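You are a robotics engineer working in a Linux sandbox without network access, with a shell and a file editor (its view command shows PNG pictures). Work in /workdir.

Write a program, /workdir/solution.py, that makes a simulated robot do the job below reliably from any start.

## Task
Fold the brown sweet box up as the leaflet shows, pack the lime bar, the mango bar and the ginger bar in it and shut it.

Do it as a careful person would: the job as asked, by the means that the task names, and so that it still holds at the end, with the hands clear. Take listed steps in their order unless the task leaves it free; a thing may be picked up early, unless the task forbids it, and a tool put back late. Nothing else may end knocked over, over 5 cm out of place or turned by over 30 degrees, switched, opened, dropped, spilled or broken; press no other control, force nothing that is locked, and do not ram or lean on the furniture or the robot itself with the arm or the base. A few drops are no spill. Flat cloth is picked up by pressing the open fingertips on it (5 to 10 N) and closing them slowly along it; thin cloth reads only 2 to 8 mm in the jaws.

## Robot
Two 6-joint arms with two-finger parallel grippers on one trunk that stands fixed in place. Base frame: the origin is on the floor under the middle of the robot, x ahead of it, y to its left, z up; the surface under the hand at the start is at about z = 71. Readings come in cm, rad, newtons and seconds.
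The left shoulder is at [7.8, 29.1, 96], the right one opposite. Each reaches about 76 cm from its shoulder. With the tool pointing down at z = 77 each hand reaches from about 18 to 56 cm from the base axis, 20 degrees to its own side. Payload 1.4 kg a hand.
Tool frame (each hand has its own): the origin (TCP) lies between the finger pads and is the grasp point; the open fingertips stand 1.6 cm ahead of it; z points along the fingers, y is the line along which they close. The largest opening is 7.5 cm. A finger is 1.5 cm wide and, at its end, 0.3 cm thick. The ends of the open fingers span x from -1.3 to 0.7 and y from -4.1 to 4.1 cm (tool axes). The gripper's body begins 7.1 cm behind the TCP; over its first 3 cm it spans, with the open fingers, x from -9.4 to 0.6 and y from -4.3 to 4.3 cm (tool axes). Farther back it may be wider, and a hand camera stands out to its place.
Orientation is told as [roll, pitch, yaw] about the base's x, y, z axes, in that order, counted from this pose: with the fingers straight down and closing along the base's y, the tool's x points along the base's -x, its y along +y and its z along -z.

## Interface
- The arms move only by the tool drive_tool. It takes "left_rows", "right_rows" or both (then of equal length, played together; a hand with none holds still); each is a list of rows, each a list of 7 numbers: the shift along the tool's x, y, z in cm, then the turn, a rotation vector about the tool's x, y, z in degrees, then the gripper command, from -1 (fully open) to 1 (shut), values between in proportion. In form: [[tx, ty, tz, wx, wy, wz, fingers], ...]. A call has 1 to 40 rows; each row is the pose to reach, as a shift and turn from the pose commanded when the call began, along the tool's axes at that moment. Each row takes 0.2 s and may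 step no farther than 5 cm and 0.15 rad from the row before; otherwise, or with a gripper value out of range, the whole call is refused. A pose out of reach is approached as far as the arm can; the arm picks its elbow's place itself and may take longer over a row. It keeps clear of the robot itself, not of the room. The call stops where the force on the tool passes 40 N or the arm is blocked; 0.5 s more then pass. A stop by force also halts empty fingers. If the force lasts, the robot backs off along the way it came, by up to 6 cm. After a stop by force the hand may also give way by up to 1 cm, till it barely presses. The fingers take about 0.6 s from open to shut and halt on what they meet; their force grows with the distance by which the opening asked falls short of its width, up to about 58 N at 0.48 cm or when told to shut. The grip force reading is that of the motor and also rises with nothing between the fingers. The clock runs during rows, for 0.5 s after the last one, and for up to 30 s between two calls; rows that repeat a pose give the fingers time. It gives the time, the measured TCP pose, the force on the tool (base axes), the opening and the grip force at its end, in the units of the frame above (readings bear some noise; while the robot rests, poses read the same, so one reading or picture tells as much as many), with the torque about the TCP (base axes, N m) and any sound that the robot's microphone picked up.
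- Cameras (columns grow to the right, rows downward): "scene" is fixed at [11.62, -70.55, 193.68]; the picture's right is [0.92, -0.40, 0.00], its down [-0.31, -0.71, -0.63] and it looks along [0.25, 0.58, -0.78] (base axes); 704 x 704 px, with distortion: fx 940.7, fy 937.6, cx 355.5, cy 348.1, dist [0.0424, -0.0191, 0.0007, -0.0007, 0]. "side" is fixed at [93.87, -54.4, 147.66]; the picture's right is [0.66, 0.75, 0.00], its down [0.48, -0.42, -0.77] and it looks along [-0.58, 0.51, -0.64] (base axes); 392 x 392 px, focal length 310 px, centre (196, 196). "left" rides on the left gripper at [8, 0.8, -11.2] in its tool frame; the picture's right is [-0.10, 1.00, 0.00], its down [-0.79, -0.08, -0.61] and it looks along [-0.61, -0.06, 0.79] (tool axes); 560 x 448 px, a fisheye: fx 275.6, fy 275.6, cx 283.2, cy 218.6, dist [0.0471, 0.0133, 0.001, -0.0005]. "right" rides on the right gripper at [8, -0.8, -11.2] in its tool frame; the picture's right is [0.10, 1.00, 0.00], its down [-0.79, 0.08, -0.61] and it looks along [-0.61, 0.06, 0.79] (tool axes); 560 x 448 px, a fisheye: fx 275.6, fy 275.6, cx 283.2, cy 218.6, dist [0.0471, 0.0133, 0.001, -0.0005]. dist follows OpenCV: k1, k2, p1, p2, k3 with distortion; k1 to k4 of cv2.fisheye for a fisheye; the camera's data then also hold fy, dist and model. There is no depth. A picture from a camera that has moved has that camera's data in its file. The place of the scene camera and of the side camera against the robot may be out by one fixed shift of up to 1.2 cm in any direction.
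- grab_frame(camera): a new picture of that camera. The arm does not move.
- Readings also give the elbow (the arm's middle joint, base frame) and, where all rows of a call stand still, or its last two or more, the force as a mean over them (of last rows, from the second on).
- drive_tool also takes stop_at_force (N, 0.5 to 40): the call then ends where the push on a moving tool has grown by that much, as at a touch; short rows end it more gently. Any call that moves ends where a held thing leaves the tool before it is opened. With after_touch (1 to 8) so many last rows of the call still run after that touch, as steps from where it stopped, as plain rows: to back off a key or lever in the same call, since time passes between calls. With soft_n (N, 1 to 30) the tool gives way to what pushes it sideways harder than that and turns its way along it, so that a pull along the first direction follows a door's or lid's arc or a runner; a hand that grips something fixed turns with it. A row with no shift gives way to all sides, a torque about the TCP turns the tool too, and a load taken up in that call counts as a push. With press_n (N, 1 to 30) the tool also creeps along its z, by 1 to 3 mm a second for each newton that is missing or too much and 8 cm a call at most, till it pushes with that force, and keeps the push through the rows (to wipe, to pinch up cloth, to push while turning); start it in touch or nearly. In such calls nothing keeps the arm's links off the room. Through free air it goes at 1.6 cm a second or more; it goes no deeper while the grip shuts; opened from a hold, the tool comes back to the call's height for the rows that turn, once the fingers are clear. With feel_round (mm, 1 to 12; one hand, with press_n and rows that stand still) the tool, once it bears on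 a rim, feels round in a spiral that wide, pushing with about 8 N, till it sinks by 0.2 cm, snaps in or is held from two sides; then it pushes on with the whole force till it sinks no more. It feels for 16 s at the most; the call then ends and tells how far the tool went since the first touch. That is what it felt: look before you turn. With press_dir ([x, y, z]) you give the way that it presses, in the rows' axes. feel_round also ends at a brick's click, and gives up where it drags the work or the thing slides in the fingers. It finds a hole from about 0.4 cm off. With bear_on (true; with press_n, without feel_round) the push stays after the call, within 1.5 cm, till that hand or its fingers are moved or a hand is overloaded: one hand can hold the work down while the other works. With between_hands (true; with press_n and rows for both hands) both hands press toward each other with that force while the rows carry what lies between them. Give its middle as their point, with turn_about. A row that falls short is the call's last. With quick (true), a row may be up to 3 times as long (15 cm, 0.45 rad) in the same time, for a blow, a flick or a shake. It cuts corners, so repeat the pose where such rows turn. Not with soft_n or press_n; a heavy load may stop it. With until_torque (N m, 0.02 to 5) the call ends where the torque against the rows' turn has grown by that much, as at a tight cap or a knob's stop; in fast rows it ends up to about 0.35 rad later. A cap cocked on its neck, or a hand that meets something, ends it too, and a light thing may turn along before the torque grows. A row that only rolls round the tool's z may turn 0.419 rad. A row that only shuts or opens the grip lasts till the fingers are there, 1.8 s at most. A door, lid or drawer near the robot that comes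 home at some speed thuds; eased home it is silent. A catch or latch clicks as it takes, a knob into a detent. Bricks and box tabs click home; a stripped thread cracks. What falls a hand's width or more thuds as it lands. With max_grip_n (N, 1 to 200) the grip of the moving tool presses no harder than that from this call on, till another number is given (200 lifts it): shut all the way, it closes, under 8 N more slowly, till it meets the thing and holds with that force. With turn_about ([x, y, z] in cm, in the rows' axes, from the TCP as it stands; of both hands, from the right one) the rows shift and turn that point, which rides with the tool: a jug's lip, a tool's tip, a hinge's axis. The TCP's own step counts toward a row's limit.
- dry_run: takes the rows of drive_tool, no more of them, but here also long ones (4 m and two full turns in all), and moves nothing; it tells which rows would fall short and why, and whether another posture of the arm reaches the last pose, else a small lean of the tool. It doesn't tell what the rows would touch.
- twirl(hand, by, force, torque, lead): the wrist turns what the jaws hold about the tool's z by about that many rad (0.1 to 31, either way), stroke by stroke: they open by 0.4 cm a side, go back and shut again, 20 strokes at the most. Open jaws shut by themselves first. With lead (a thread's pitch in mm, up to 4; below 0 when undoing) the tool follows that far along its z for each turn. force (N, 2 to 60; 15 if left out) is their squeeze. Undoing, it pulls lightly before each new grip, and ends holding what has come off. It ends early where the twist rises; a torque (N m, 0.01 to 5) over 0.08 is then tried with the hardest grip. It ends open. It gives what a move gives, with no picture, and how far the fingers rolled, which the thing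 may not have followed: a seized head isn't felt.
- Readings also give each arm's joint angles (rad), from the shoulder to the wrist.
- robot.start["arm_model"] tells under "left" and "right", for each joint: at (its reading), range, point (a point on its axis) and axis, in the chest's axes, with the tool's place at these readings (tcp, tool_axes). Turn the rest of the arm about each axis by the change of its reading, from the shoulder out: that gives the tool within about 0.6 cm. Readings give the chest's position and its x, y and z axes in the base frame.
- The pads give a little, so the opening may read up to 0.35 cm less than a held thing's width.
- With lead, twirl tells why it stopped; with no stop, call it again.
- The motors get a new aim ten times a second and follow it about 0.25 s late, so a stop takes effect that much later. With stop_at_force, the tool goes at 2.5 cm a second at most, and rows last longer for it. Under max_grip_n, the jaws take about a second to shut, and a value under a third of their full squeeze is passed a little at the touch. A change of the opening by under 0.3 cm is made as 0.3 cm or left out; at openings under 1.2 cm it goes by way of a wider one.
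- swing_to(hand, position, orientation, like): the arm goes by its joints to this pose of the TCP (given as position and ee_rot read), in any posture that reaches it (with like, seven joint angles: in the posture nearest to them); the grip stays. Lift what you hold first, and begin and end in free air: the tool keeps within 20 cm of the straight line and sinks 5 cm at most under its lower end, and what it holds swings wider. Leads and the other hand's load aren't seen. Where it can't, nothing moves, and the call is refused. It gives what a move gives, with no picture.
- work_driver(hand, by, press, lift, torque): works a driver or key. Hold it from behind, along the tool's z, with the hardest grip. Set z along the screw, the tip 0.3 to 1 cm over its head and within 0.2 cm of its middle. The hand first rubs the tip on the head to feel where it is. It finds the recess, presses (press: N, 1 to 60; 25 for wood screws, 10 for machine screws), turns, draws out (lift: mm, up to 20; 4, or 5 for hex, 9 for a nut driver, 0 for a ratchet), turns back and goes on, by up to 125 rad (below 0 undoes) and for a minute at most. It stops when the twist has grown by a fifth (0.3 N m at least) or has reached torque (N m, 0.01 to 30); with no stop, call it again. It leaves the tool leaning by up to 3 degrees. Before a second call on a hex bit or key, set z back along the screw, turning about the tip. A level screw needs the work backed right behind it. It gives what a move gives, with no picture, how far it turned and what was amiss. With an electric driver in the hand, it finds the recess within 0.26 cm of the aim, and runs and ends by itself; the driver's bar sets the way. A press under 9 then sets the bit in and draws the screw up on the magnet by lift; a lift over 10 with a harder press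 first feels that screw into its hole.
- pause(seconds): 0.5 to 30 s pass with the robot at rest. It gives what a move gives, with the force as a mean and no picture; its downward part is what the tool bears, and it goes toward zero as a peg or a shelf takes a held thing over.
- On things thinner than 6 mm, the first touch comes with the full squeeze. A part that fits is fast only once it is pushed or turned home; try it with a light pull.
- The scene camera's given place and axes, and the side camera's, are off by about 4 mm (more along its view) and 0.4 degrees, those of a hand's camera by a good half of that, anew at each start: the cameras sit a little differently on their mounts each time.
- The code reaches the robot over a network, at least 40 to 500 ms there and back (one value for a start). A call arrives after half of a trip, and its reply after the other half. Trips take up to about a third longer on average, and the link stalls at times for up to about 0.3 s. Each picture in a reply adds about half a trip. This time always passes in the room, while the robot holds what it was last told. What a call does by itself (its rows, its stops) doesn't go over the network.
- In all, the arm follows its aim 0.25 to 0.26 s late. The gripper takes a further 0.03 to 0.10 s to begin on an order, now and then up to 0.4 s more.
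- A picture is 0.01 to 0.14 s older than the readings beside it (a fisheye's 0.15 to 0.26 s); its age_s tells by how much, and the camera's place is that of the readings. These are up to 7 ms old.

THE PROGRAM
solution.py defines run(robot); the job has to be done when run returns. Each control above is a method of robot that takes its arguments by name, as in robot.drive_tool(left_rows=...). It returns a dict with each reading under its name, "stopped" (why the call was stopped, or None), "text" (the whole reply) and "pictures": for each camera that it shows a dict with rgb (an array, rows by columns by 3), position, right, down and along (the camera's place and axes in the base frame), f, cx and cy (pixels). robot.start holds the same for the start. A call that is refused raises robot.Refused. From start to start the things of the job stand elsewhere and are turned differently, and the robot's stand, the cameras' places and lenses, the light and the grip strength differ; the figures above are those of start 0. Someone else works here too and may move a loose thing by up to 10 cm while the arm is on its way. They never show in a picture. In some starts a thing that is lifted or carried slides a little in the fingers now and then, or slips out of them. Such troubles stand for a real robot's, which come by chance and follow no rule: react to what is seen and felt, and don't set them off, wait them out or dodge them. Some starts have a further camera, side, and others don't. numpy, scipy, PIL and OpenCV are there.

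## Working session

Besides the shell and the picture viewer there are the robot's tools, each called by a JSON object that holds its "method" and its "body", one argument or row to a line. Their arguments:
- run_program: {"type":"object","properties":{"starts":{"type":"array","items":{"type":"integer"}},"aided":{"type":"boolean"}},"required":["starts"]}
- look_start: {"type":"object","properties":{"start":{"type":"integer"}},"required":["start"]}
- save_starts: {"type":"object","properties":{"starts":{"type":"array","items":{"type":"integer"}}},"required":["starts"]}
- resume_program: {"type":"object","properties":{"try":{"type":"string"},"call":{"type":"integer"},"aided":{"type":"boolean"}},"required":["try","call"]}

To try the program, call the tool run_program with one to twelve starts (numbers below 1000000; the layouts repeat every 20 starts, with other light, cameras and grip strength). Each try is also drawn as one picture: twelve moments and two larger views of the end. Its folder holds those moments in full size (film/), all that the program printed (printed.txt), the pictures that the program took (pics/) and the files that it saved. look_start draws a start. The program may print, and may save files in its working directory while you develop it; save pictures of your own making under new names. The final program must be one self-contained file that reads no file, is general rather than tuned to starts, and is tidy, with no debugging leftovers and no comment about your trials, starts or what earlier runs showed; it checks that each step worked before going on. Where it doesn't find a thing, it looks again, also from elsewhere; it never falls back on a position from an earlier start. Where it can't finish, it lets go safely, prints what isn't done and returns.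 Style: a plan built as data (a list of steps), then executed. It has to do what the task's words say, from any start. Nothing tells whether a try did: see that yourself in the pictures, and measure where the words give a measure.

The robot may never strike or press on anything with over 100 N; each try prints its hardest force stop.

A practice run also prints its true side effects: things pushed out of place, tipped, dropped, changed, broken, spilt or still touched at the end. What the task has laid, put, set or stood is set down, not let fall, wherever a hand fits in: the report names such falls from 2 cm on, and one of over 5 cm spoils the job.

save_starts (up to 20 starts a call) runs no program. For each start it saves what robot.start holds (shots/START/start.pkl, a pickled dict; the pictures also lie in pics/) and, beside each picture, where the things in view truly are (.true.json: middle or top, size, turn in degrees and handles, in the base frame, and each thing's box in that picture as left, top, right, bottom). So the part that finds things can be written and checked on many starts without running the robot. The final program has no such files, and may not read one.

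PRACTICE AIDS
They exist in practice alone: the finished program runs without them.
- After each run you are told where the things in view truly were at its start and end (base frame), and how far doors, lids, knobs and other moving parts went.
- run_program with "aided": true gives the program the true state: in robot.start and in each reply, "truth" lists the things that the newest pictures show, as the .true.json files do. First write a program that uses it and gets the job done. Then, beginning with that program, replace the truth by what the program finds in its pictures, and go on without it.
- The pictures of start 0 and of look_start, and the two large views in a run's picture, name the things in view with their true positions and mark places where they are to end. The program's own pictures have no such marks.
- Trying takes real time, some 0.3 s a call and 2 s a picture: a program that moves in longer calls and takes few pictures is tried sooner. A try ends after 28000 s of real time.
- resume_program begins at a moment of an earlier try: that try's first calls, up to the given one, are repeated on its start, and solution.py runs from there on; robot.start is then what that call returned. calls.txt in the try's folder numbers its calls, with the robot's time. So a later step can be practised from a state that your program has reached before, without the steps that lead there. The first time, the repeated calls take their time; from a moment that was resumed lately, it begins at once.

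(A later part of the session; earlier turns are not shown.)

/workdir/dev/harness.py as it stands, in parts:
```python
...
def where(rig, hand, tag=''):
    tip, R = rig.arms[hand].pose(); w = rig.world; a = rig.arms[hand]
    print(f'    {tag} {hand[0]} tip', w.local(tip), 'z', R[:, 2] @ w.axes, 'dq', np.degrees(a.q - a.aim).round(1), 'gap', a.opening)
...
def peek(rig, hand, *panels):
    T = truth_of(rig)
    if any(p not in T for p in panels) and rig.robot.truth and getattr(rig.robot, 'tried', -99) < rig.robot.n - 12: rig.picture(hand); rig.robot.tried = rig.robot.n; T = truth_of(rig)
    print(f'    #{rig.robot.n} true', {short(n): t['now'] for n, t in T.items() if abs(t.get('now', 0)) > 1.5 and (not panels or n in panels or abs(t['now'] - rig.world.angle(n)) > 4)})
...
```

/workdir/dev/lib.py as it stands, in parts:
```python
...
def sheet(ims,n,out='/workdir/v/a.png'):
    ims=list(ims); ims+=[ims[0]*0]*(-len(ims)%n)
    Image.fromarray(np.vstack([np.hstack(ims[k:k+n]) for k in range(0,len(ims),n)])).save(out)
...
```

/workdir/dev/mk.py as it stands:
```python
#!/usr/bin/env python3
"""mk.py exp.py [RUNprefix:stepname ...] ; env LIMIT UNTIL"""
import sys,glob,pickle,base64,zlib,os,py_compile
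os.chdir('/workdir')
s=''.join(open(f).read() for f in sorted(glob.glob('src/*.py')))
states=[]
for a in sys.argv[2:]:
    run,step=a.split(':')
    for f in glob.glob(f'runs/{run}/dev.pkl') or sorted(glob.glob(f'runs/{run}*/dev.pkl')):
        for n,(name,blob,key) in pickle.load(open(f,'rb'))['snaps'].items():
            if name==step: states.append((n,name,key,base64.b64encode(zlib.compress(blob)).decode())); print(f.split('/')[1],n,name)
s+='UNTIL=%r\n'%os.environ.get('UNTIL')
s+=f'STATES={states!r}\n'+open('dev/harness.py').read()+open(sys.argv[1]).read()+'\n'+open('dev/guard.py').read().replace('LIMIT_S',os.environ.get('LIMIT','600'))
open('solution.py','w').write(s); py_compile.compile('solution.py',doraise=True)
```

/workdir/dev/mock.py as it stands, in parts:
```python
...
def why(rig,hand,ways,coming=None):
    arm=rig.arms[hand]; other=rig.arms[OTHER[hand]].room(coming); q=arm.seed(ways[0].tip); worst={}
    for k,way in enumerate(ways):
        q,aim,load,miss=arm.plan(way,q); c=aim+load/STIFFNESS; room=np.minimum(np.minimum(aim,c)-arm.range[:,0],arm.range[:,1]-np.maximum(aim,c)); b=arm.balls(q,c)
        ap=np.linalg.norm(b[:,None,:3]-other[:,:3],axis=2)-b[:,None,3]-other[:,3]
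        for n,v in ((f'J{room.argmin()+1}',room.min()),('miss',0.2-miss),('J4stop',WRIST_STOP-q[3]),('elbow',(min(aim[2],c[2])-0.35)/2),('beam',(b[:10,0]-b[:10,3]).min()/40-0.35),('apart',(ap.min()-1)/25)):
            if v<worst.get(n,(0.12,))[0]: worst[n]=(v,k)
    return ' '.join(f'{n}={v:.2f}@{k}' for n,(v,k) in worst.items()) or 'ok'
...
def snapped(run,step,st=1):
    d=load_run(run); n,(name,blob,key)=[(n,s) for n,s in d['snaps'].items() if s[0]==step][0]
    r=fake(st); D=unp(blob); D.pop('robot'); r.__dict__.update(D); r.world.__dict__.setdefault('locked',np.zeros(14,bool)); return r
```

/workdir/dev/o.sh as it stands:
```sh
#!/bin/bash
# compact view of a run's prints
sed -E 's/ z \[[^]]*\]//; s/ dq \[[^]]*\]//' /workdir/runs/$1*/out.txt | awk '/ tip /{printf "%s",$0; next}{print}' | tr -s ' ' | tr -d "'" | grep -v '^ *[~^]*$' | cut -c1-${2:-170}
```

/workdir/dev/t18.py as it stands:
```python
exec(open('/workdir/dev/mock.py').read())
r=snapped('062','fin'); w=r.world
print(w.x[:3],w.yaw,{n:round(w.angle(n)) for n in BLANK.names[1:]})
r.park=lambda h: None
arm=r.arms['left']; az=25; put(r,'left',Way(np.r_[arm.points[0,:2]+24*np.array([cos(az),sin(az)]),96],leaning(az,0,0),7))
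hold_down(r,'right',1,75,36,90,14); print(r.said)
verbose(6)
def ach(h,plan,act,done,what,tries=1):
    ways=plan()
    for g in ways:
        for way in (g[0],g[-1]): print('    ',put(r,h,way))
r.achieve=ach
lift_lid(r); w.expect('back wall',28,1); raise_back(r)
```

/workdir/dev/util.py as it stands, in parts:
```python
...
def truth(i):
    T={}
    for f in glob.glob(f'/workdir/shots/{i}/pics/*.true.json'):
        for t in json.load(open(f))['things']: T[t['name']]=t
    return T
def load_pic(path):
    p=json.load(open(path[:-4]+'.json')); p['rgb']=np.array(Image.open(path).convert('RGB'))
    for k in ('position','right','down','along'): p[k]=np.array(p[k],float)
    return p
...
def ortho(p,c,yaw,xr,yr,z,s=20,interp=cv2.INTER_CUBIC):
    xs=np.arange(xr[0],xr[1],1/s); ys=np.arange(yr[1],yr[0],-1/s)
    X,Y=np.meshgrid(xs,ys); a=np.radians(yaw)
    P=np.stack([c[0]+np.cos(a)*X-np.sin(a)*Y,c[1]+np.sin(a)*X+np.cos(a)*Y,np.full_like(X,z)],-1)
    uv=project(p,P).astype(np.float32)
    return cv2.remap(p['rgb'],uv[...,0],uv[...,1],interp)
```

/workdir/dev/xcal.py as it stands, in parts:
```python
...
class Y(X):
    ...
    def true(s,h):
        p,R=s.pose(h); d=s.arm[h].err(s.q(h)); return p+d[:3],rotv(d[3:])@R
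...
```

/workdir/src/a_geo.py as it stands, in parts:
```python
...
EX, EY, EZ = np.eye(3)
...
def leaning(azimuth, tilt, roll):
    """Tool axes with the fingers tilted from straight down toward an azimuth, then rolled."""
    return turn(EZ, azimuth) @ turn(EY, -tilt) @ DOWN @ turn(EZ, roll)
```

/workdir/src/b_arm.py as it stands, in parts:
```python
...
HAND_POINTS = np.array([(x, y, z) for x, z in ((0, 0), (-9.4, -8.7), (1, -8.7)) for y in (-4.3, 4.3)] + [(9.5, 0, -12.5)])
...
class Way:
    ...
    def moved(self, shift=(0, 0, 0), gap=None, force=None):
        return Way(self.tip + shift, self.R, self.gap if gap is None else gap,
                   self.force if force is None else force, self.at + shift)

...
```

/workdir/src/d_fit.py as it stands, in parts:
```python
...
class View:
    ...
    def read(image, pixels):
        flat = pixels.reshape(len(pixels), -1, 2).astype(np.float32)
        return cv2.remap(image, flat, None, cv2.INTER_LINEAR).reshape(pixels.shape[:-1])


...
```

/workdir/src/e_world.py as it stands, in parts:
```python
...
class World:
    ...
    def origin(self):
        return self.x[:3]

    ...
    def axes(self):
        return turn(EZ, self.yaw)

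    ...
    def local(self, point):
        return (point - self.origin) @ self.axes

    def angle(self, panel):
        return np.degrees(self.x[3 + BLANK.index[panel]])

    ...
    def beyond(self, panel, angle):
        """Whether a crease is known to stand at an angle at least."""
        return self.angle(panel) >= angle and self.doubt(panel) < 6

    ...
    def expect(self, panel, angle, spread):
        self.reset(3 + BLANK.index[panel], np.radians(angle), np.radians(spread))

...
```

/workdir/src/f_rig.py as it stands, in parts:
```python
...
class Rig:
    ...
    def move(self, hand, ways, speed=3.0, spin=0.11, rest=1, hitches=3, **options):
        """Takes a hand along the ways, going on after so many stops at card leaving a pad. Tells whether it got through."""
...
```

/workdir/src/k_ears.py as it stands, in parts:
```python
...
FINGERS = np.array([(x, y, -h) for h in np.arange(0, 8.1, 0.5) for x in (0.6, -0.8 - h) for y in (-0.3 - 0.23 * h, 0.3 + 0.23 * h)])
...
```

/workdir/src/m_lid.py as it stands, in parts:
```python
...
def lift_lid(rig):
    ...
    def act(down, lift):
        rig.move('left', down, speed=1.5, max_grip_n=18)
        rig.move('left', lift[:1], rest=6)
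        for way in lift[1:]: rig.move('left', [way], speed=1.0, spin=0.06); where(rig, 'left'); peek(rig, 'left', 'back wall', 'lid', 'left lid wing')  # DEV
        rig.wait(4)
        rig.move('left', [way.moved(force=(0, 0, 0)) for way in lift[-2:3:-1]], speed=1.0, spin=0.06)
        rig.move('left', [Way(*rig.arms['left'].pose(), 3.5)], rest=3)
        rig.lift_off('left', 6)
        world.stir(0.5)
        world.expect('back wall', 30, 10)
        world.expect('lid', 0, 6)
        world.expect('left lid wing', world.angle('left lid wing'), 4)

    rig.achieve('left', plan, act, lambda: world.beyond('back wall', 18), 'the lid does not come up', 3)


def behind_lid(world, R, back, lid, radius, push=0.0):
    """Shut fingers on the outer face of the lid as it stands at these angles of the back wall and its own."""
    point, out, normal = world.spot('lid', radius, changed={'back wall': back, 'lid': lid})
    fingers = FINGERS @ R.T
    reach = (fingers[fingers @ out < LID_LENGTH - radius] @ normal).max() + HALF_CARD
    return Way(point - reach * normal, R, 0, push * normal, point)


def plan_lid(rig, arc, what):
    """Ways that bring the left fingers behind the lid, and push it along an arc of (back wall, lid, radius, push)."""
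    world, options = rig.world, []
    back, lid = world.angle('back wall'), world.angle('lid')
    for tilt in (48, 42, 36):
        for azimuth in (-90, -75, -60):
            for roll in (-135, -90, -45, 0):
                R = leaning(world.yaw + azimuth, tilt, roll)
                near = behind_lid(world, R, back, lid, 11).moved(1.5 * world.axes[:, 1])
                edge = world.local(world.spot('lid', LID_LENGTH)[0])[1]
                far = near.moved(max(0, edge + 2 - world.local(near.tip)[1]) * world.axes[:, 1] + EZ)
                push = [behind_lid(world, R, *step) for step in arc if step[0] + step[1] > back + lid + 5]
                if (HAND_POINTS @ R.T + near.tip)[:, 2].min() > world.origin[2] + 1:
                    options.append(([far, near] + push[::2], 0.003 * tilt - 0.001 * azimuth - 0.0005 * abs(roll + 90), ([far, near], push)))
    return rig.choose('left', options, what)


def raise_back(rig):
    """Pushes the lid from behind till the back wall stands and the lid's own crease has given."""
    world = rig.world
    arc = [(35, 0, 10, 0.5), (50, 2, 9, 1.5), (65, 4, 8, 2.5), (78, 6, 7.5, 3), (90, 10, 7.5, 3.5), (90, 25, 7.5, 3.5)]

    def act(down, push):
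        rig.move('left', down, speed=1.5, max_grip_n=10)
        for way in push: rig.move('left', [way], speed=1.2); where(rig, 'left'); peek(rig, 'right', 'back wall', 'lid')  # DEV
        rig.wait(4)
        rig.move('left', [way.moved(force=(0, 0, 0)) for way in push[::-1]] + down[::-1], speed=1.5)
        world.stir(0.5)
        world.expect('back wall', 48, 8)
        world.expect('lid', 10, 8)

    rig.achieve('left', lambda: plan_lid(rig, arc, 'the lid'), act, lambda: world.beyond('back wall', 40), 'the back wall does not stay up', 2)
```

{"method": "resume_program", "body": {
  "try": "062_start1",
  "call": 1087,
  "aided": true
}}

```text
start 1: the program ran to its end; ended at 2076 s after 70 calls; force stops 0; side effects: sweets is still touched; picture: runs/064_start1/film.png
truly, at the start (base frame, cm): brown sweet box middle [48.5, 18.4, 73.1], turned -6.0 degrees; lime bar middle [40.9, -11.4, 74.7], turned -91.0 degrees; brown sweet box inside top [48.5, 18.5, 73.3], turned -6.0 degrees; mango bar middle [48.9, -11.4, 74.7], turned -91.0 degrees; ginger bar middle [56.9, -11.5, 74.7], turned -91.0 degrees; brown sweet box left side middle [38.0, 19.6, 73.1], turned to -0.0 degrees (shut 90.0, open 0.0); brown sweet box left front ear middle [36.9, 9.9, 73.1], turned to -0.0 degrees (shut 90.0, open 0.0); brown sweet box left back ear middle [39.1, 29.0, 73.1], turned to 0.0 degrees (shut 90.0, open 0.0); sweets board middle [48.9, -11.4, 73.4], turned -91.0 degrees; brown sweet box front wall middle [47.4, 8.9, 73.1], turned to -0.0 degrees (shut 90.0, open 0.0); brown sweet box wall top middle [47.1, 6.2, 73.1], turned to -0.0 degrees (shut 90.0, open 0.0); brown sweet box back wall middle [49.5, 27.8, 73.1], turned to -0.0 degrees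 (shut 90.0, open 0.0); brown sweet box inner wall middle [46.8, 3.6, 73.1], turned to 0.0 degrees (shut 90.0, open 0.0); brown sweet box left lid wing middle [41.2, 38.2, 73.1], turned to 0.0 degrees (shut 90.0, open 0.0); brown sweet box right side middle [58.9, 17.2, 73.1], turned to -0.0 degrees (shut 90.0, open 0.0); brown sweet box lid middle [50.6, 36.8, 73.1], turned to 0.0 degrees (shut 90.0, open 0.0)
truly, at the end (base frame, cm): brown sweet box middle [43.3, 11.8, 73.1], turned -10.0 degrees; lime bar middle [40.9, -11.4, 74.7], turned -91.0 degrees; brown sweet box inside top [43.3, 11.9, 73.3], turned -10.0 degrees; mango bar middle [48.9, -11.4, 74.7], turned -91.0 degrees; ginger bar middle [56.9, -11.5, 74.7], turned -91.0 degrees; brown sweet box inner wall middle [42.2, 5.4, 75.7], turned to 101.3 degrees (shut 90.0, open 0.0); brown sweet box front wall middle [42.1, 4.7, 75.5], turned to 89.5 degrees (shut 90.0, open 0.0); brown sweet box right side middle [51.4, 10.4, 75.5], turned to 88.5 degrees (shut 90.0, open 0.0); brown sweet box wall top middle [42.1, 5.0, 77.9], turned to 77.7 degrees (shut 90.0, open 0.0); brown sweet box left side middle [35.3, 13.2, 75.5], turned to 89.1 degrees (shut 90.0, open 0.0); brown sweet box right back ear middle [50.1, 17.9, 75.6], turned to 80.9 degrees (shut 90.0, open 0.0); brown sweet box left back ear middle [39.1, 19.7, 75.5], turned to 84.1 degrees (shut 90.0, open 0.0); brown sweet box back wall middle [45.0, 21.1, 73.8], turned to 16.8 degrees (shut 90.0, open 0.0); brown sweet box left front ear middle [36.9, 6.0, 75.5], turned to 89.6 degrees (shut 90.0, open 0.0); brown sweet box left lid wing middle [39.2, 30.7, 78.1], turned to 100.0 degrees (shut 90.0, open 0.0); brown sweet box lid flap middle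 [47.4, 34.9, 79.9], turned to 103.1 degrees (shut 90.0, open 0.0)
truly, parts that move: brown sweet box left side turns from 90 (shut) to 0 (open) degrees: -0 at the start, -0 to 89.2 on the way, 89.1 at the end; brown sweet box left front ear turns from 90 (shut) to 0 (open) degrees: -0 at the start, -0 to 89.6 on the way, 89.6 at the end; brown sweet box left back ear turns from 90 (shut) to 0 (open) degrees: 0 at the start, 0 to 85.6 on the way, 84.1 at the end; brown sweet box front wall turns from 90 (shut) to 0 (open) degrees: -0 at the start, -0 to 89.5 on the way, 89.5 at the end; brown sweet box wall top turns from 90 (shut) to 0 (open) degrees: -0 at the start, -0 to 77.7 on the way, 77.7 at the end; brown sweet box back wall turns from 90 (shut) to 0 (open) degrees: -0 at the start, -0 to 44.8 on the way, 16.8 at the end; brown sweet box inner wall turns from 90 (shut) to 0 (open) degrees: 0 at the start, 0 to 101.3 on the way, 101.3 at the end; brown sweet box left lid wing turns from 90 (shut) to 0 (open) degrees: 0 at the start, 0 to 104 on the way, 100 at the end
real s 216 cpu 6
```

```bash
cd /workdir; dev/o.sh 064
```

```text
resumed fin 1087 mismatch 0.04
== fin @1088 t=1956.7
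== holdr2 @1090 t=1963.0
 #1094 r 0.77/182 box 41.6 11.6 -11 err(-1.7 -0.1 -0.2 0 t0) ls 89/89 lfe 89/90 lbe 84/83 rs 87/89 rfe 90 rbe 81/80 fw 87/90 wt 77/78 iw 101/101 lf 101 llw 99 rlw 102/103
 hold r tip [0.31 1.01 0.44] gap 0.0== liftlid @1097 t=1978.7
 #1100 l 0.71/140 box 41.6 11.6 -11 err(-1.8 -0.2 -0.1 0 t0)
 l tip [-7.65 19.3 2.34] gap 0.25 #1103 true {llw: 98.7, bw: 6.2}
 l tip [-7.66 19.06 3.5 ] gap 0.25 #1104 true {llw: 98.7, bw: 11.4}
 l tip [-7.68 18.64 4.61] gap 0.25 #1105 true {llw: 98.5, bw: 16.0}
 l tip [-7.65 18.18 5.75] gap 0.25 #1106 true {llw: 98.5, bw: 21.3}
 l tip [-7.65 17.59 6.67] gap 0.25 #1107 true {llw: 98.6, lid: 2.9, bw: 25.5}
 l tip [-7.65 16.93 7.75] gap 0.25 #1108 true {llw: 98.6, bw: 32.4}
 l tip [-7.65 16.08 8.76] gap 0.25 #1109 true {llw: 98.7, bw: 39.2}
 l tip [-7.58 15.31 9.48] gap 0.25 #1110 true {llw: 98.9, lid: 1.9, bw: 43.2}
 #1117 l 0.74/133 box 41.6 11.8 -10 err(-1.8 -0.0 -0.1 1 t0) bw 16/17 llw 105/99
 #1120 l 0.76/149 box 41.6 11.8 -10 err(-1.8 0.0 -0.1 1 t0) llw 103/99
 l tip [-7.53 18.16 5.42] gap 0.23 #1123 true {llw: 103.0, lid: -1.8, bw: 22.0}
 l tip [-7.54 17.81 6.09] gap 0.23 #1124 true {llw: 103.0, lid: -2.0, bw: 25.6}
 l tip [-7.54 17.48 6.67] gap 0.23 #1125 true {llw: 102.9, bw: 27.8}
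 l tip [-7.51 17.05 7.33] gap 0.23 #1126 true {llw: 102.9, bw: 31.4}
 l tip [-7.47 16.58 7.98] gap 0.23 #1127 true {llw: 103.2, bw: 35.6}
 l tip [-7.49 16.07 8.58] gap 0.23 #1128 true {llw: 103.1, bw: 39.3}
 l tip [-7.45 15.57 9.06] gap 0.23 #1129 true {llw: 103.1, bw: 41.9}
 l tip [-7.48 15.03 9.53] gap 0.23 #1130 true {llw: 102.9, bw: 44.8}
 #1137 l 0.78/161 box 41.5 11.8 -10 err(-1.8 -0.0 -0.1 -0 t0) llw 106/100
 #1140 l 0.76/144 box 41.5 11.8 -10 err(-1.8 0.0 -0.1 -0 t0) llw 104/100
 l tip [-7.44 18.31 5.37] gap 0.23 #1143 true {llw: 104.0, lid: -3.2, bw: 22.0}
 l tip [-7.44 17.99 6.07] gap 0.23 #1144 true {llw: 103.8, lid: -2.8, bw: 25.4}
 l tip [-7.46 17.64 6.67] gap 0.23 #1145 true {llw: 103.8, lid: -1.7, bw: 27.9}
 l tip [-7.42 17.2 7.31] gap 0.23 #1146 true {llw: 103.8, bw: 31.3}
 l tip [-7.41 16.71 7.99] gap 0.23 #1147 true {llw: 103.8, lid: -2.3, bw: 35.5}
 l tip [-7.41 16.18 8.68] gap 0.23 #1148 true {llw: 103.8, lid: -3.4, bw: 40.3}
 l tip [-7.37 15.71 9.1 ] gap 0.23 #1149 true {llw: 104.0, bw: 41.8}
 l tip [-7.4 15.18 9.57] gap 0.23 #1150 true {llw: 103.6, bw: 44.5}
 #1157 l 0.78/143 box 41.5 11.9 -10 err(-1.8 0.1 -0.1 0 t0) llw 104/100
Traceback (most recent call last):
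 File "solution.py", line 1780, in main
 f(rig,*a)
 File "solution.py", line 1570, in lift_lid
 rig.achieve(left, plan, act, lambda: world.beyond(back wall, 18), the lid does not come up, 3)
 File "solution.py", line 1024, in achieve
 raise Failed(what)
<run_path>.Failed: the lid does not come up
```

```bash
cd /workdir; python3 - <<'EOF'
s=open('src/m_lid.py').read()
s=s.replace("""        for way in lift[1:]: rig.move('left', [way], speed=1.0, spin=0.06); where(rig, 'left'); peek(rig, 'left', 'back wall', 'lid', 'left lid wing')  # DEV
""","""        rig.move('left', lift[1:], speed=0.8, spin=0.06)
""").replace("lift[-2:3:-1]","lift[-2:4:-1]").replace("world.expect('back wall', 30, 10)","world.expect('back wall', 19, 8)").replace("world.beyond('back wall', 18)","world.beyond('back wall', 13)")
s=s.replace("        world.expect('left lid wing', world.angle('left lid wing'), 4)\n","")
s=s.replace("arc = [(35, 0, 10, 0.5), (50, 2, 9, 1.5)","arc = [(25, 0, 11, 0.5), (37, 0, 10.5, 1), (50, 2, 9, 1.5)")
open('src/m_lid.py','w').write(s)
EOF
sed -i "s/w.expect('back wall',28,1)/w.expect('back wall',17,1)/" dev/t18.py; python3 dev/t18.py 2>&1 | tail -4 | cut -c1-200; LIMIT=900 dev/mk.py dev/x2.py 064:liftlid
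```

```text
  File "<string>", line 30, in choose
  File "/workdir/src/f_rig.py", line 145, in choose
    raise Failed(f'the {hand} hand cannot reach {what}')
Failed: the left hand cannot reach the lid
064_start1 1097 liftlid
```

```bash
cd /workdir; python3 - <<'EOF'
s=open('src/m_lid.py').read()
s=s.replace("near = behind_lid(world, R, back, lid, 11).moved(1.5 * world.axes[:, 1])","near = behind_lid(world, R, back, lid, 12).moved(1.2 * world.axes[:, 1])")
s=s.replace("arc = [(25, 0, 11, 0.5), (37, 0, 10.5, 1),","arc = [(25, 0, 11.5, 0.5), (37, 0, 10.5, 1),")
open('src/m_lid.py','w').write(s)
EOF
sed -i 's/verbose(6)/verbose(30)/' dev/t18.py; python3 dev/t18.py 2>&1 | tail -9 | cut -c1-1500
```

```text
    rig.achieve('left', lambda: plan_lid(rig, arc, 'the lid'), act, lambda: world.beyond('back wall', 40), 'the back wall does not stay up', 2)
                                ~~~~~~~~^^^^^^^^^^^^^^^^^^^^^
  File "/workdir/src/m_lid.py", line 64, in plan_lid
    return rig.choose('left', options, what)
           ~~~~~~~~~~^^^^^^^^^^^^^^^^^^^^^^^
  File "<string>", line 30, in choose
  File "/workdir/src/f_rig.py", line 145, in choose
    raise Failed(f'the {hand} hand cannot reach {what}')
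Failed: the left hand cannot reach the lid
```

```bash
cd /workdir; cat > dev/t23.py <<'EOF'
exec(open('/workdir/dev/mock.py').read())
r=snapped('064','liftlid'); w=r.world; w.expect('back wall',17,1)
arc = [(25, 0, 11.5, 0.5), (37, 0, 10.5, 1), (50, 2, 9, 1.5), (65, 4, 8, 2.5), (78, 6, 7.5, 3), (90, 10, 7.5, 3.5), (90, 25, 7.5, 3.5)]
for tilt in (48,40,32):
  for az in (-90,-70,-50):
    o=[]
    for roll in (-135,-90,-45,0):
        R=leaning(w.yaw+az,tilt,roll); near=behind_lid(w,R,17,0,12).moved(1.2*w.axes[:,1]); far=near.moved(1.5*w.axes[:,1]+EZ); push=[behind_lid(w,R,*s) for s in arc]
        o.append(f"{roll}: z{w.local(near.tip)[2]:.1f} low{(HAND_POINTS@R.T+near.tip)[:,2].min()-w.origin[2]:.1f} "+why(r,'left',[far,near]+push[::2])[:34])
    print(tilt,az,' | '.join(o))
EOF
python3 dev/t23.py
```

```text
48 -90 -135: z3.4 low1.1 J3=-0.16@3 miss=-25.66@4 J4stop=-0 | -90: z3.6 low0.4 J4=-0.08@1 miss=-2.42@0 J4stop=-0. | -45: z0.6 low-1.7 J4=-0.08@0 miss=-1.36@0 J4stop=-0. | 0: z0.2 low0.2 J6=-0.18@0 miss=-2.91@0 J4stop=-0.
48 -70 -135: z3.4 low1.1 apart=0.09@5 | -90: z3.2 low0.0 apart=0.08@5 | -45: z1.9 low-0.4 apart=0.07@5 | 0: z-1.2 low-1.2 J6=0.04@0 apart=0.06@5
48 -50 -135: z3.1 low0.8 apart=0.09@5 | -90: z2.8 low-0.4 apart=0.09@5 | -45: z2.6 low0.3 apart=0.08@5 | 0: z-2.6 low-2.6 apart=0.06@5
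40 -90 -135: z2.9 low1.0 J4=-0.08@0 miss=-1.99@0 J4stop=-0. | -90: z3.1 low0.3 J4=-0.06@0 J4stop=-0.22@0 elbow=0. | -45: z-1.4 low-3.3 J4stop=-0.00@0 apart=0.04@5 | 0: z-3.2 low-3.2 J6=-0.18@0 miss=-1.06@0 apart=0.05
40 -70 -135: z2.9 low1.0 apart=0.09@5 | -90: z3.0 low0.3 apart=0.08@5 | -45: z1.2 low-0.7 apart=0.06@5 | 0: z-6.0 low-6.0 J6=0.12@0 apart=0.06@5
40 -50 -135: z2.9 low1.0 apart=0.09@5 | -90: z2.6 low-0.2 apart=0.08@5 | -45: z2.5 low0.6 apart=0.07@5 | 0: z-6.8 low-6.8 apart=0.05@5
32 -90 -135: z2.4 low0.8 J4stop=0.01@0 apart=0.08@5 | -90: z2.9 low0.7 J4stop=0.03@0 apart=0.05@5 | -45: z-5.9 low-7.5 apart=-0.01@5 | 0: z-6.6 low-6.6 J6=-0.17@0 apart=0.01@5
32 -70 -135: z2.4 low0.8 apart=0.08@5 | -90: z2.5 low0.2 apart=0.07@5 | -45: z-0.6 low-2.2 apart=0.04@5 | 0: z-6.8 low-6.8 apart=0.02@5
32 -50 -135: z2.4 low0.8 apart=0.08@5 | -90: z2.0 low-0.3 apart=0.08@5 | -45: z1.4 low-0.2 apart=0.05@5 | 0: z-6.8 low-6.8 apart=0.02@5
```

```bash
cd /workdir; python3 - <<'EOF'
s=open('src/m_lid.py').read()
s=s.replace("(HAND_POINTS @ R.T + near.tip)[:, 2].min() > world.origin[2] + 1:","(np.vstack([FINGERS, HAND_POINTS[2:]]) @ R.T + near.tip)[:, 2].min() > world.origin[2] + 0.8:")
s=s.replace("for roll in (-135, -90, -45, 0):","for roll in (-135, -110, -90):")
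open('src/m_lid.py','w').write(s)
EOF
python3 dev/t18.py 2>&1 | tail -4 | cut -c1-200; LIMIT=900 dev/mk.py dev/x2.py 064:liftlid
```

```text
     l at [ 0.  26.4  4. ] tilt 48 az -60 x -150 q [-28.  60.  74.  56.  43. -13.] cap 0.00
     l at [ 0.  24.9  3. ] tilt 48 az -60 x -150 q [-26.  59.  79.  51.  42. -11.] cap 0.00
     l at [-0.  22.6  5.1] tilt 48 az -60 x -150 q [-24.  53.  85.  48.  42.  -7.] cap 1.00
     l at [-0.   4.4 11.7] tilt 48 az -60 x -150 q [  0.  26. 116.  18.  45.  28.] cap 1.00
064_start1 1097 liftlid
```

{"method": "resume_program", "body": {
  "try": "064_start1",
  "call": 1097,
  "aided": true
}}

```text
start 1: the program ran to its end; ended at 2058 s after 35 calls; force stops 0; side effects: none; picture: runs/065_start1/film.png
truly, at the start (base frame, cm): brown sweet box middle [48.5, 18.4, 73.1], turned -6.0 degrees; lime bar middle [40.9, -11.4, 74.7], turned -91.0 degrees; brown sweet box inside top [48.5, 18.5, 73.3], turned -6.0 degrees; mango bar middle [48.9, -11.4, 74.7], turned -91.0 degrees; ginger bar middle [56.9, -11.5, 74.7], turned -91.0 degrees; brown sweet box left side middle [38.0, 19.6, 73.1], turned to -0.0 degrees (shut 90.0, open 0.0); brown sweet box left front ear middle [36.9, 9.9, 73.1], turned to -0.0 degrees (shut 90.0, open 0.0); brown sweet box left back ear middle [39.1, 29.0, 73.1], turned to 0.0 degrees (shut 90.0, open 0.0); sweets board middle [48.9, -11.4, 73.4], turned -91.0 degrees; brown sweet box front wall middle [47.4, 8.9, 73.1], turned to -0.0 degrees (shut 90.0, open 0.0); brown sweet box wall top middle [47.1, 6.2, 73.1], turned to -0.0 degrees (shut 90.0, open 0.0); brown sweet box back wall middle [49.5, 27.8, 73.1], turned to -0.0 degrees (shut 90.0, open 0.0); brown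 sweet box inner wall middle [46.8, 3.6, 73.1], turned to 0.0 degrees (shut 90.0, open 0.0); brown sweet box left lid wing middle [41.2, 38.2, 73.1], turned to 0.0 degrees (shut 90.0, open 0.0); brown sweet box right side middle [58.9, 17.2, 73.1], turned to -0.0 degrees (shut 90.0, open 0.0); brown sweet box lid middle [50.6, 36.8, 73.1], turned to 0.0 degrees (shut 90.0, open 0.0)
truly, at the end (base frame, cm): brown sweet box middle [43.2, 11.7, 73.1], turned -11.0 degrees; lime bar middle [40.9, -11.4, 74.7], turned -91.0 degrees; brown sweet box inside top [43.2, 11.8, 73.3], turned -11.0 degrees; mango bar middle [48.9, -11.4, 74.7], turned -91.0 degrees; ginger bar middle [56.9, -11.5, 74.7], turned -91.0 degrees; brown sweet box lid middle [45.8, 25.6, 82.0], turned to 10.9 degrees (shut 90.0, open 0.0); brown sweet box lid flap middle [46.2, 27.5, 88.2], turned to 103.1 degrees (shut 90.0, open 0.0); brown sweet box left lid wing middle [38.3, 25.7, 83.2], turned to 98.6 degrees (shut 90.0, open 0.0); brown sweet box right lid wing middle [52.8, 23.0, 83.2], turned to 103.3 degrees (shut 90.0, open 0.0); brown sweet box back wall middle [44.9, 20.3, 74.8], turned to 45.2 degrees (shut 90.0, open 0.0); brown sweet box left back ear middle [39.1, 19.6, 75.5], turned to 85.7 degrees (shut 90.0, open 0.0); brown sweet box right back ear middle [50.0, 17.5, 75.6], turned to 85.0 degrees (shut 90.0, open 0.0); wooden tray middle [28.0, -41.5, 74.1], turned 0.0 degrees; brown sweet box left side middle [35.2, 13.2, 75.5], turned to 89.1 degrees (shut 90.0, open 0.0); brown sweet box right side middle [51.3, 10.1, 75.5], turned to 88.5 degrees (shut 90.0, open 0.0); brown sweet box inner wall middle [42.0, 5.3, 75.7], turned to 101.2 degrees (shut 90.0, open 0.0)
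truly, parts that move: brown sweet box left side turns from 90 (shut) to 0 (open) degrees: -0 at the start, -0 to 89.2 on the way, 89.1 at the end; brown sweet box left front ear turns from 90 (shut) to 0 (open) degrees: -0 at the start, -0 to 89.6 on the way, 89.6 at the end; brown sweet box left back ear turns from 90 (shut) to 0 (open) degrees: 0 at the start, 0 to 90.1 on the way, 85.7 at the end; brown sweet box front wall turns from 90 (shut) to 0 (open) degrees: -0 at the start, -0 to 89.5 on the way, 89.5 at the end; brown sweet box wall top turns from 90 (shut) to 0 (open) degrees: -0 at the start, -0 to 77.7 on the way, 77.7 at the end; brown sweet box back wall turns from 90 (shut) to 0 (open) degrees: -0 at the start, -0 to 90.5 on the way, 45.2 at the end; brown sweet box inner wall turns from 90 (shut) to 0 (open) degrees: 0 at the start, 0 to 101.2 on the way, 101.2 at the end; brown sweet box left lid wing turns from 90 (shut) to 0 (open) degrees: 0 at the start, 0 to 100.1 on the way, 98.6 at the end
real s 136 cpu 4
```

```bash
cd /workdir; dev/o.sh 065
```

```text
resumed liftlid 1097 mismatch 0.03
== liftlid @1098 t=1979.8
 #1101 l 0.75/138 box 41.6 11.6 -11 err(-1.8 -0.2 -0.1 0 t0) ls 89/89 lfe 89/90 lbe 84/83 rs 87/89 rfe 90 rbe 81/80 fw 87/90 wt 77/78 iw 101/101 lf 101/103 llw 99/100 rlw
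 #1111 l 0.78/146 box 41.6 11.8 -10 err(-1.8 -0.0 -0.1 1 t0) bw 15/16
== back @1112 t=2010.8
 #1115 l 0.81/76 box 41.6 11.7 -10 err(-1.8 -0.1 -0.1 1 t0)
 l tip [ 0.02 23.1 5.22] gap 0.0 #1117 true {bw: 21.4}
 l tip [ 0.21 20.79 8.26] gap 0.0 #1118 true {lid: 7.9, bw: 29.5}
 l tip [ 0.1 16.55 10.38] gap 0.0 #1119 true {lid: 9.9, bw: 44.3}
 l tip [ 0.03 12.19 12.11] gap 0.0 #1120 true {lid: 10.1, bw: 62.8, rbe: 87.1}
 l tip [-0.21 8.79 12.56] gap 0.0 #1121 true {lid: 9.9, bw: 78.4, rbe: 88.5, lbe: 88.7}
 l tip [-0.45 5.79 12.47] gap 0.0 #1122 true {lid: 11.9, bw: 90.5, rbe: 90.0, lbe: 90.0}
 l tip [-0.41 4.06 11.76] gap 0.0 #1123 true {lid: 25.6, bw: 90.5, rbe: 90.1, lbe: 90.1}
 #1127 l 0.91/66 box 41.7 11.7 -11 err(-1.6 0.0 -0.1 0 t0) bw 46/46 lid 11/11
== gor2 @1128 t=2046.1
== last @1132 t=2058.4
```

```bash
cd /workdir; ls shots | tr '\n' ' '; ls shots/3 shots/3/pics; cat dev/util.py | head -31; python3 - <<'EOF'
import json,glob,collections
c=collections.defaultdict(list)
for f in glob.glob('/workdir/shots/*/pics/*.true.json'):
    T=json.load(open(f)); T=T if isinstance(T,list) else T.get('things',T)
    for t in T:
        if not t['name'].startswith('brown'): c[t['name']].append(t)
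for k,v in c.items(): print(k,len(v),{a:b for a,b in v[0].items() if a!='name'})
EOF
```

```text
0 1 10 11 12 13 14 15 16 17 18 19 2 3 4 5 6 7 8 9 shots/3:
pics
start.pkl

shots/3/pics:
000_left.json
000_left.png
000_left.true.json
000_right.json
000_right.png
000_right.true.json
000_scene.json
000_scene.png
000_scene.true.json
000_side.json
000_side.png
000_side.true.json
import json,glob,pickle,numpy as np,cv2
from PIL import Image
def load_start(i): return pickle.load(open(f'/workdir/shots/{i}/start.pkl','rb'))
def truth(i):
    T={}
    for f in glob.glob(f'/workdir/shots/{i}/pics/*.true.json'):
        for t in json.load(open(f))['things']: T[t['name']]=t
    return T
def load_pic(path):
    p=json.load(open(path[:-4]+'.json')); p['rgb']=np.array(Image.open(path).convert('RGB'))
    for k in ('position','right','down','along'): p[k]=np.array(p[k],float)
    return p
def project(p,P):
    P=np.asarray(P,float); d=P-p['position']
    x,y,z=d@p['right'],d@p['down'],d@p['along']
    fx=p['f'];fy=p.get('fy',fx); m=p.get('model'); k=p.get('dist')
    if m=='fisheye':
        r=np.hypot(x,y)+1e-9; t=np.arctan2(r,z); td=t*(1+k[0]*t**2+k[1]*t**4+k[2]*t**6+k[3]*t**8)
        u,v=x/r*td,y/r*td
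    else:
        u,v=x/z,y/z
        if k is not None:
            r2=u*u+v*v; g=1+k[0]*r2+k[1]*r2**2+k[4]*r2**3
            u,v=u*g+2*k[2]*u*v+k[3]*(r2+2*u*u),v*g+k[2]*(r2+2*v*v)+2*k[3]*u*v
    return np.stack([fx*u+p['cx'],fy*v+p['cy']],-1)
def ortho(p,c,yaw,xr,yr,z,s=20,interp=cv2.INTER_CUBIC):
    xs=np.arange(xr[0],xr[1],1/s); ys=np.arange(yr[1],yr[0],-1/s)
    X,Y=np.meshgrid(xs,ys); a=np.radians(yaw)
    P=np.stack([c[0]+np.cos(a)*X-np.sin(a)*Y,c[1]+np.sin(a)*X+np.cos(a)*Y,np.full_like(X,z)],-1)
    uv=project(p,P).astype(np.float32)
    return cv2.remap(p['rgb'],uv[...,0],uv[...,1],interp)
lime bar 80 {'centre': [44.4, -10.8, 74.7], 'size': [9.6, 3.6, 1.7], 'yaw': -101.0, 'tilt': 0, 'foot_top_z': [73.9, 75.6], 'box': [205, 216, 218, 224]}
mango bar 80 {'centre': [52.3, -12.3, 74.7], 'size': [9.6, 3.6, 1.7], 'yaw': -101.0, 'tilt': 0, 'foot_top_z': [73.9, 75.6], 'box': [229, 213, 246, 240]}
ginger bar 80 {'centre': [60.1, -13.8, 74.7], 'size': [9.6, 3.6, 1.7], 'yaw': -101.0, 'tilt': 0, 'foot_top_z': [73.9, 75.6], 'box': [252, 209, 270, 236]}
wooden tray 52 {'centre': [28.0, -41.5, 74.1], 'size': [40.0, 28.0, 6.2], 'yaw': 0.0, 'tilt': 0, 'foot_top_z': [71.0, 77.2], 'handles': [[8.5, -41.5, 76.6], [47.4, -41.5, 76.6]], 'box': [133, 277, 286, 392]}
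sweets board 40 {'centre': [51.4, -10.7, 73.4], 'size': [15.0, 26.0, 0.9], 'yaw': -88.0, 'tilt': 0, 'foot_top_z': [73.0, 73.9], 'box': [192, 116, 301, 186]}
```

```bash
cd /workdir; python3 - <<'EOF'
import sys; sys.path.insert(0,'dev')
from util import *
ims=[]
for i in (0,2,5,7,9,12,16,18):
    p=load_pic(f'shots/{i}/pics/000_scene.png'); T=truth(i); c=T['mango bar']['centre']
    im=ortho(p,(45,-15),0,(-35,35),(-45,30),74.5,6); ims.append(im)
Image.fromarray(np.vstack([np.hstack(ims[:4]),np.hstack(ims[4:])])).save('v/a.png')
for i in range(20):
    T=truth(i); o=[]
    for cam in ('right','left'):
        p=load_pic(f'shots/{i}/pics/000_{cam}.png'); hsv=cv2.cvtColor(p['rgb'],cv2.COLOR_RGB2HSV_FULL).astype(float)
        for t in json.load(open(f'shots/{i}/pics/000_{cam}.true.json'))['things']:
            if t['name'].endswith(' bar') and cam=='right':
                a,b,c,d=t['box']; q=hsv[b:d,a:c].reshape(-1,3); q=q[q[:,1]>=np.percentile(q[:,1],80)]
                o.append(f"{t['name'][0]} {((np.median((q[:,0]*360/256+90)%360)-90)):.0f} {np.median(q[:,1])/255:.2f} {np.median(q[:,2]):.0f}")
    print(i,' | '.join(o),[T[n]['centre'][:2] for n in ('lime bar','ginger bar')],T['lime bar']['yaw'], T.get('wooden tray',{}).get('centre'))
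EOF
```

```text
0 l 82 0.77 54 | m 28 0.93 100 | g 10 0.90 73 [[41.6, -11.0], [57.6, -12.4]] -95.0 [28.0, -41.5, 74.1]
1 l 101 0.63 91 | m 31 0.91 64 | g 8 0.91 46 [[40.9, -11.4], [56.9, -11.5]] -91.0 None
2 l 89 0.67 68 | m 30 0.89 100 | g 8 0.81 75 [[43.4, -10.4], [59.0, -14.0]] -103.0 [28.0, -41.5, 74.1]Traceback (most recent call last):
  File "<stdin>", line 14, in <module>
KeyError: 'box'
```

View /workdir/v/a.png

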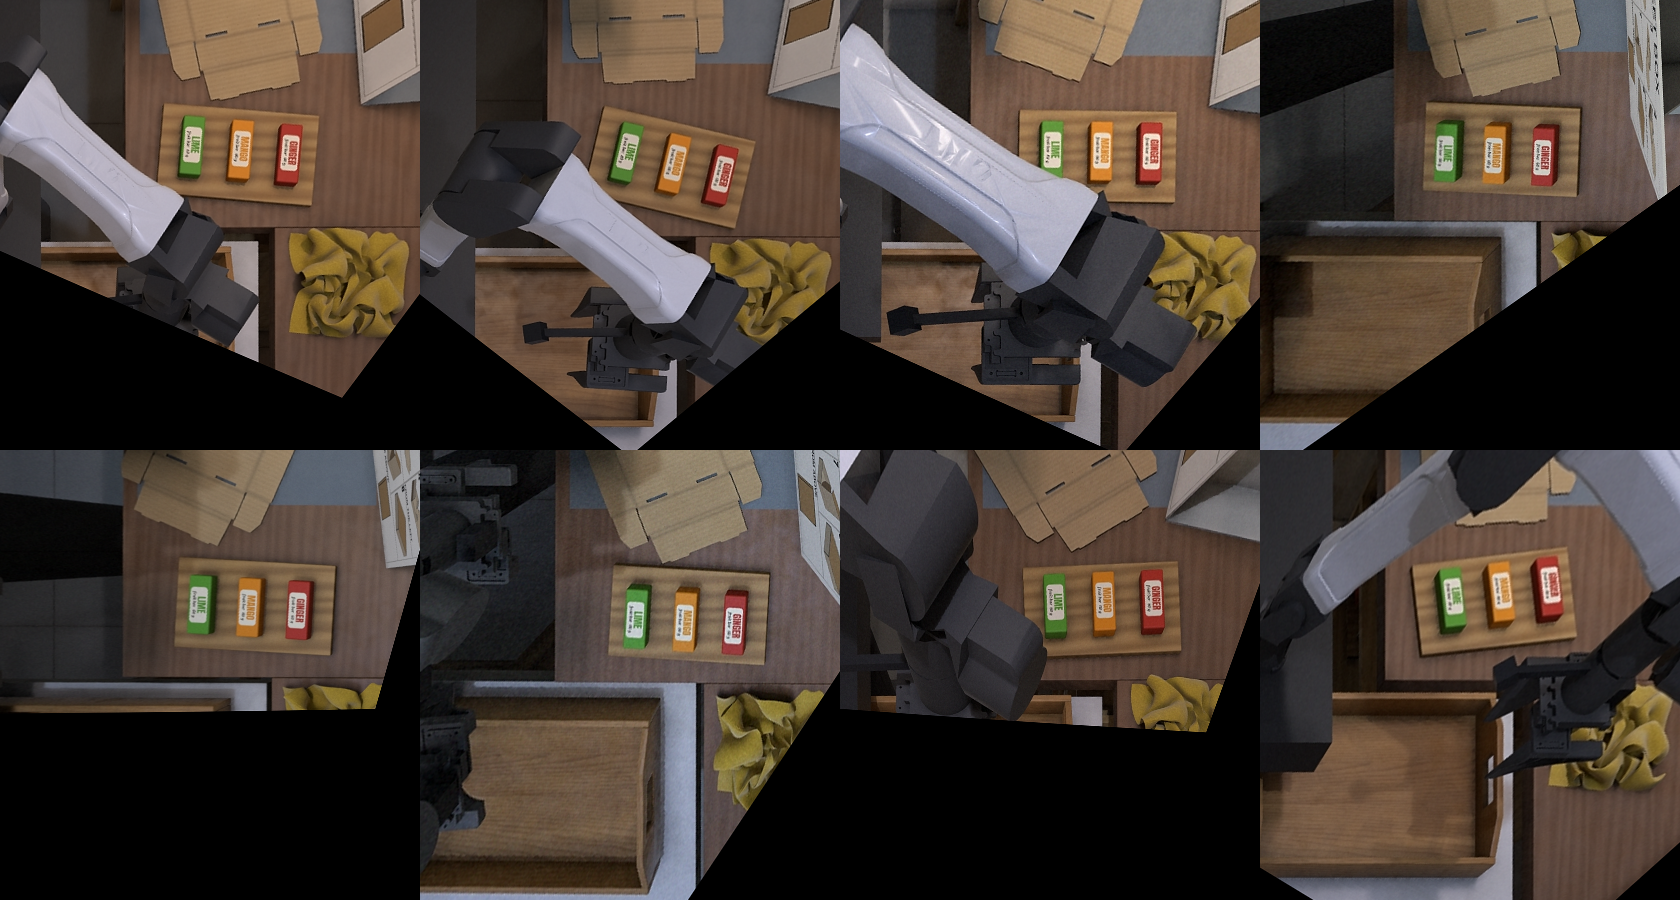

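```bash
cd /workdir; cat > dev/t24.py <<'EOF'
exec(open('/workdir/dev/lib.py').read())
def masks(rgb):
    r,g,b=cv2.split(cv2.GaussianBlur(rgb.astype(np.float32),(0,0),0.8)+5)
    warm,yel=np.log(r/g),np.log(g/b)
    return warm,yel
P=[f'shots/{i}/pics/000_{c}.png' for i in range(20) for c in ('right','left')]
rows=[];ims=[]
for f in P:
    T=[t for t in json.load(open(f[:-4]+'.true.json'))['things'] if t['name'].endswith(' bar') and 'box' in t]
    if len(T)<3 or min((t['box'][2]-t['box'][0])*(t['box'][3]-t['box'][1]) for t in T)<700: continue
    p=load_pic(f); warm,yel=masks(p['rgb']); o=[]
    for t in T:
        a,b,c,d=t['box']; a,b=max(a-8,0),max(b-8,0); W,Y=warm[b:d+8,a:c+8].ravel(),yel[b:d+8,a:c+8].ravel(); s={'l':Y-2*W,'m':Y+W*(W<0.75),'g':W}[t['name'][0]]; k=s>np.percentile(s,92)
        o.append(f"{t['name'][0]} {np.median(W[k]):.2f} {np.median(Y[k]):.2f}")
    print(f[6:8],f[-9:-4],' | '.join(o))
    v=np.dstack([(warm*128+100).clip(0,255),(yel*128).clip(0,255),0*warm]).astype(np.uint8)
    if len(ims)<12 and int(f.split('/')[1])%3==0: ims+=[cv2.resize(p['rgb'],None,fx=.7,fy=.7),cv2.resize(v,None,fx=.7,fy=.7)]
sheet(ims,4)
EOF
python3 dev/t24.py
```

```text
0/ right l -0.36 1.10 | m 0.65 1.40 | g 1.04 0.55
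1/ right l -0.55 0.91 | m 0.56 1.28 | g 1.16 0.46
1/ _left l -0.49 0.97 | m 0.55 1.39 | g 1.12 0.38
2/ right l -0.40 0.93 | m 0.57 1.21 | g 1.00 0.29
2/ _left l -0.43 1.05 | m 0.65 1.38 | g 1.15 0.37
3/ _left l -0.54 1.07 | m 0.54 1.36 | g 1.03 0.28
4/ right l -0.50 1.10 | m 0.62 1.40 | g 1.21 0.51
6/ right l -0.42 0.90 | m 0.55 1.12 | g 1.10 0.28
6/ _left l -0.45 1.06 | m 0.61 1.34 | g 1.21 0.31
7/ right l -0.45 0.88 | m 0.61 1.37 | g 1.18 0.38
8/ right l -0.44 0.92 | m 0.61 1.40 | g 1.25 0.47
8/ _left l -0.46 0.95 | m 0.54 1.34 | g 1.04 0.30
9/ right l -0.46 0.99 | m 0.64 1.37 | g 1.23 0.45
9/ _left l -0.48 0.94 | m 0.57 1.29 | g 1.02 0.25
10 right l -0.45 0.85 | m 0.53 1.12 | g 1.09 0.25
10 _left l -0.46 0.88 | m 0.58 1.30 | g 1.12 0.31
11 right l -0.52 0.94 | m 0.57 1.31 | g 1.16 0.39
12 right l -0.51 0.94 | m 0.59 1.27 | g 1.18 0.35
12 _left l -0.44 0.96 | m 0.61 1.36 | g 1.10 0.25
14 right l -0.44 0.89 | m 0.64 1.41 | g 1.21 0.47
15 right l -0.47 0.81 | m 0.57 1.17 | g 1.15 0.29
16 _left l -0.41 1.03 | m 0.67 1.36 | g 1.23 0.38
17 right l -0.44 0.98 | m 0.56 1.25 | g 1.09 0.34
18 right l -0.41 0.98 | m 0.60 1.42 | g 1.13 0.42
18 _left l -0.43 0.90 | m 0.57 1.24 | g 1.16 0.33
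```

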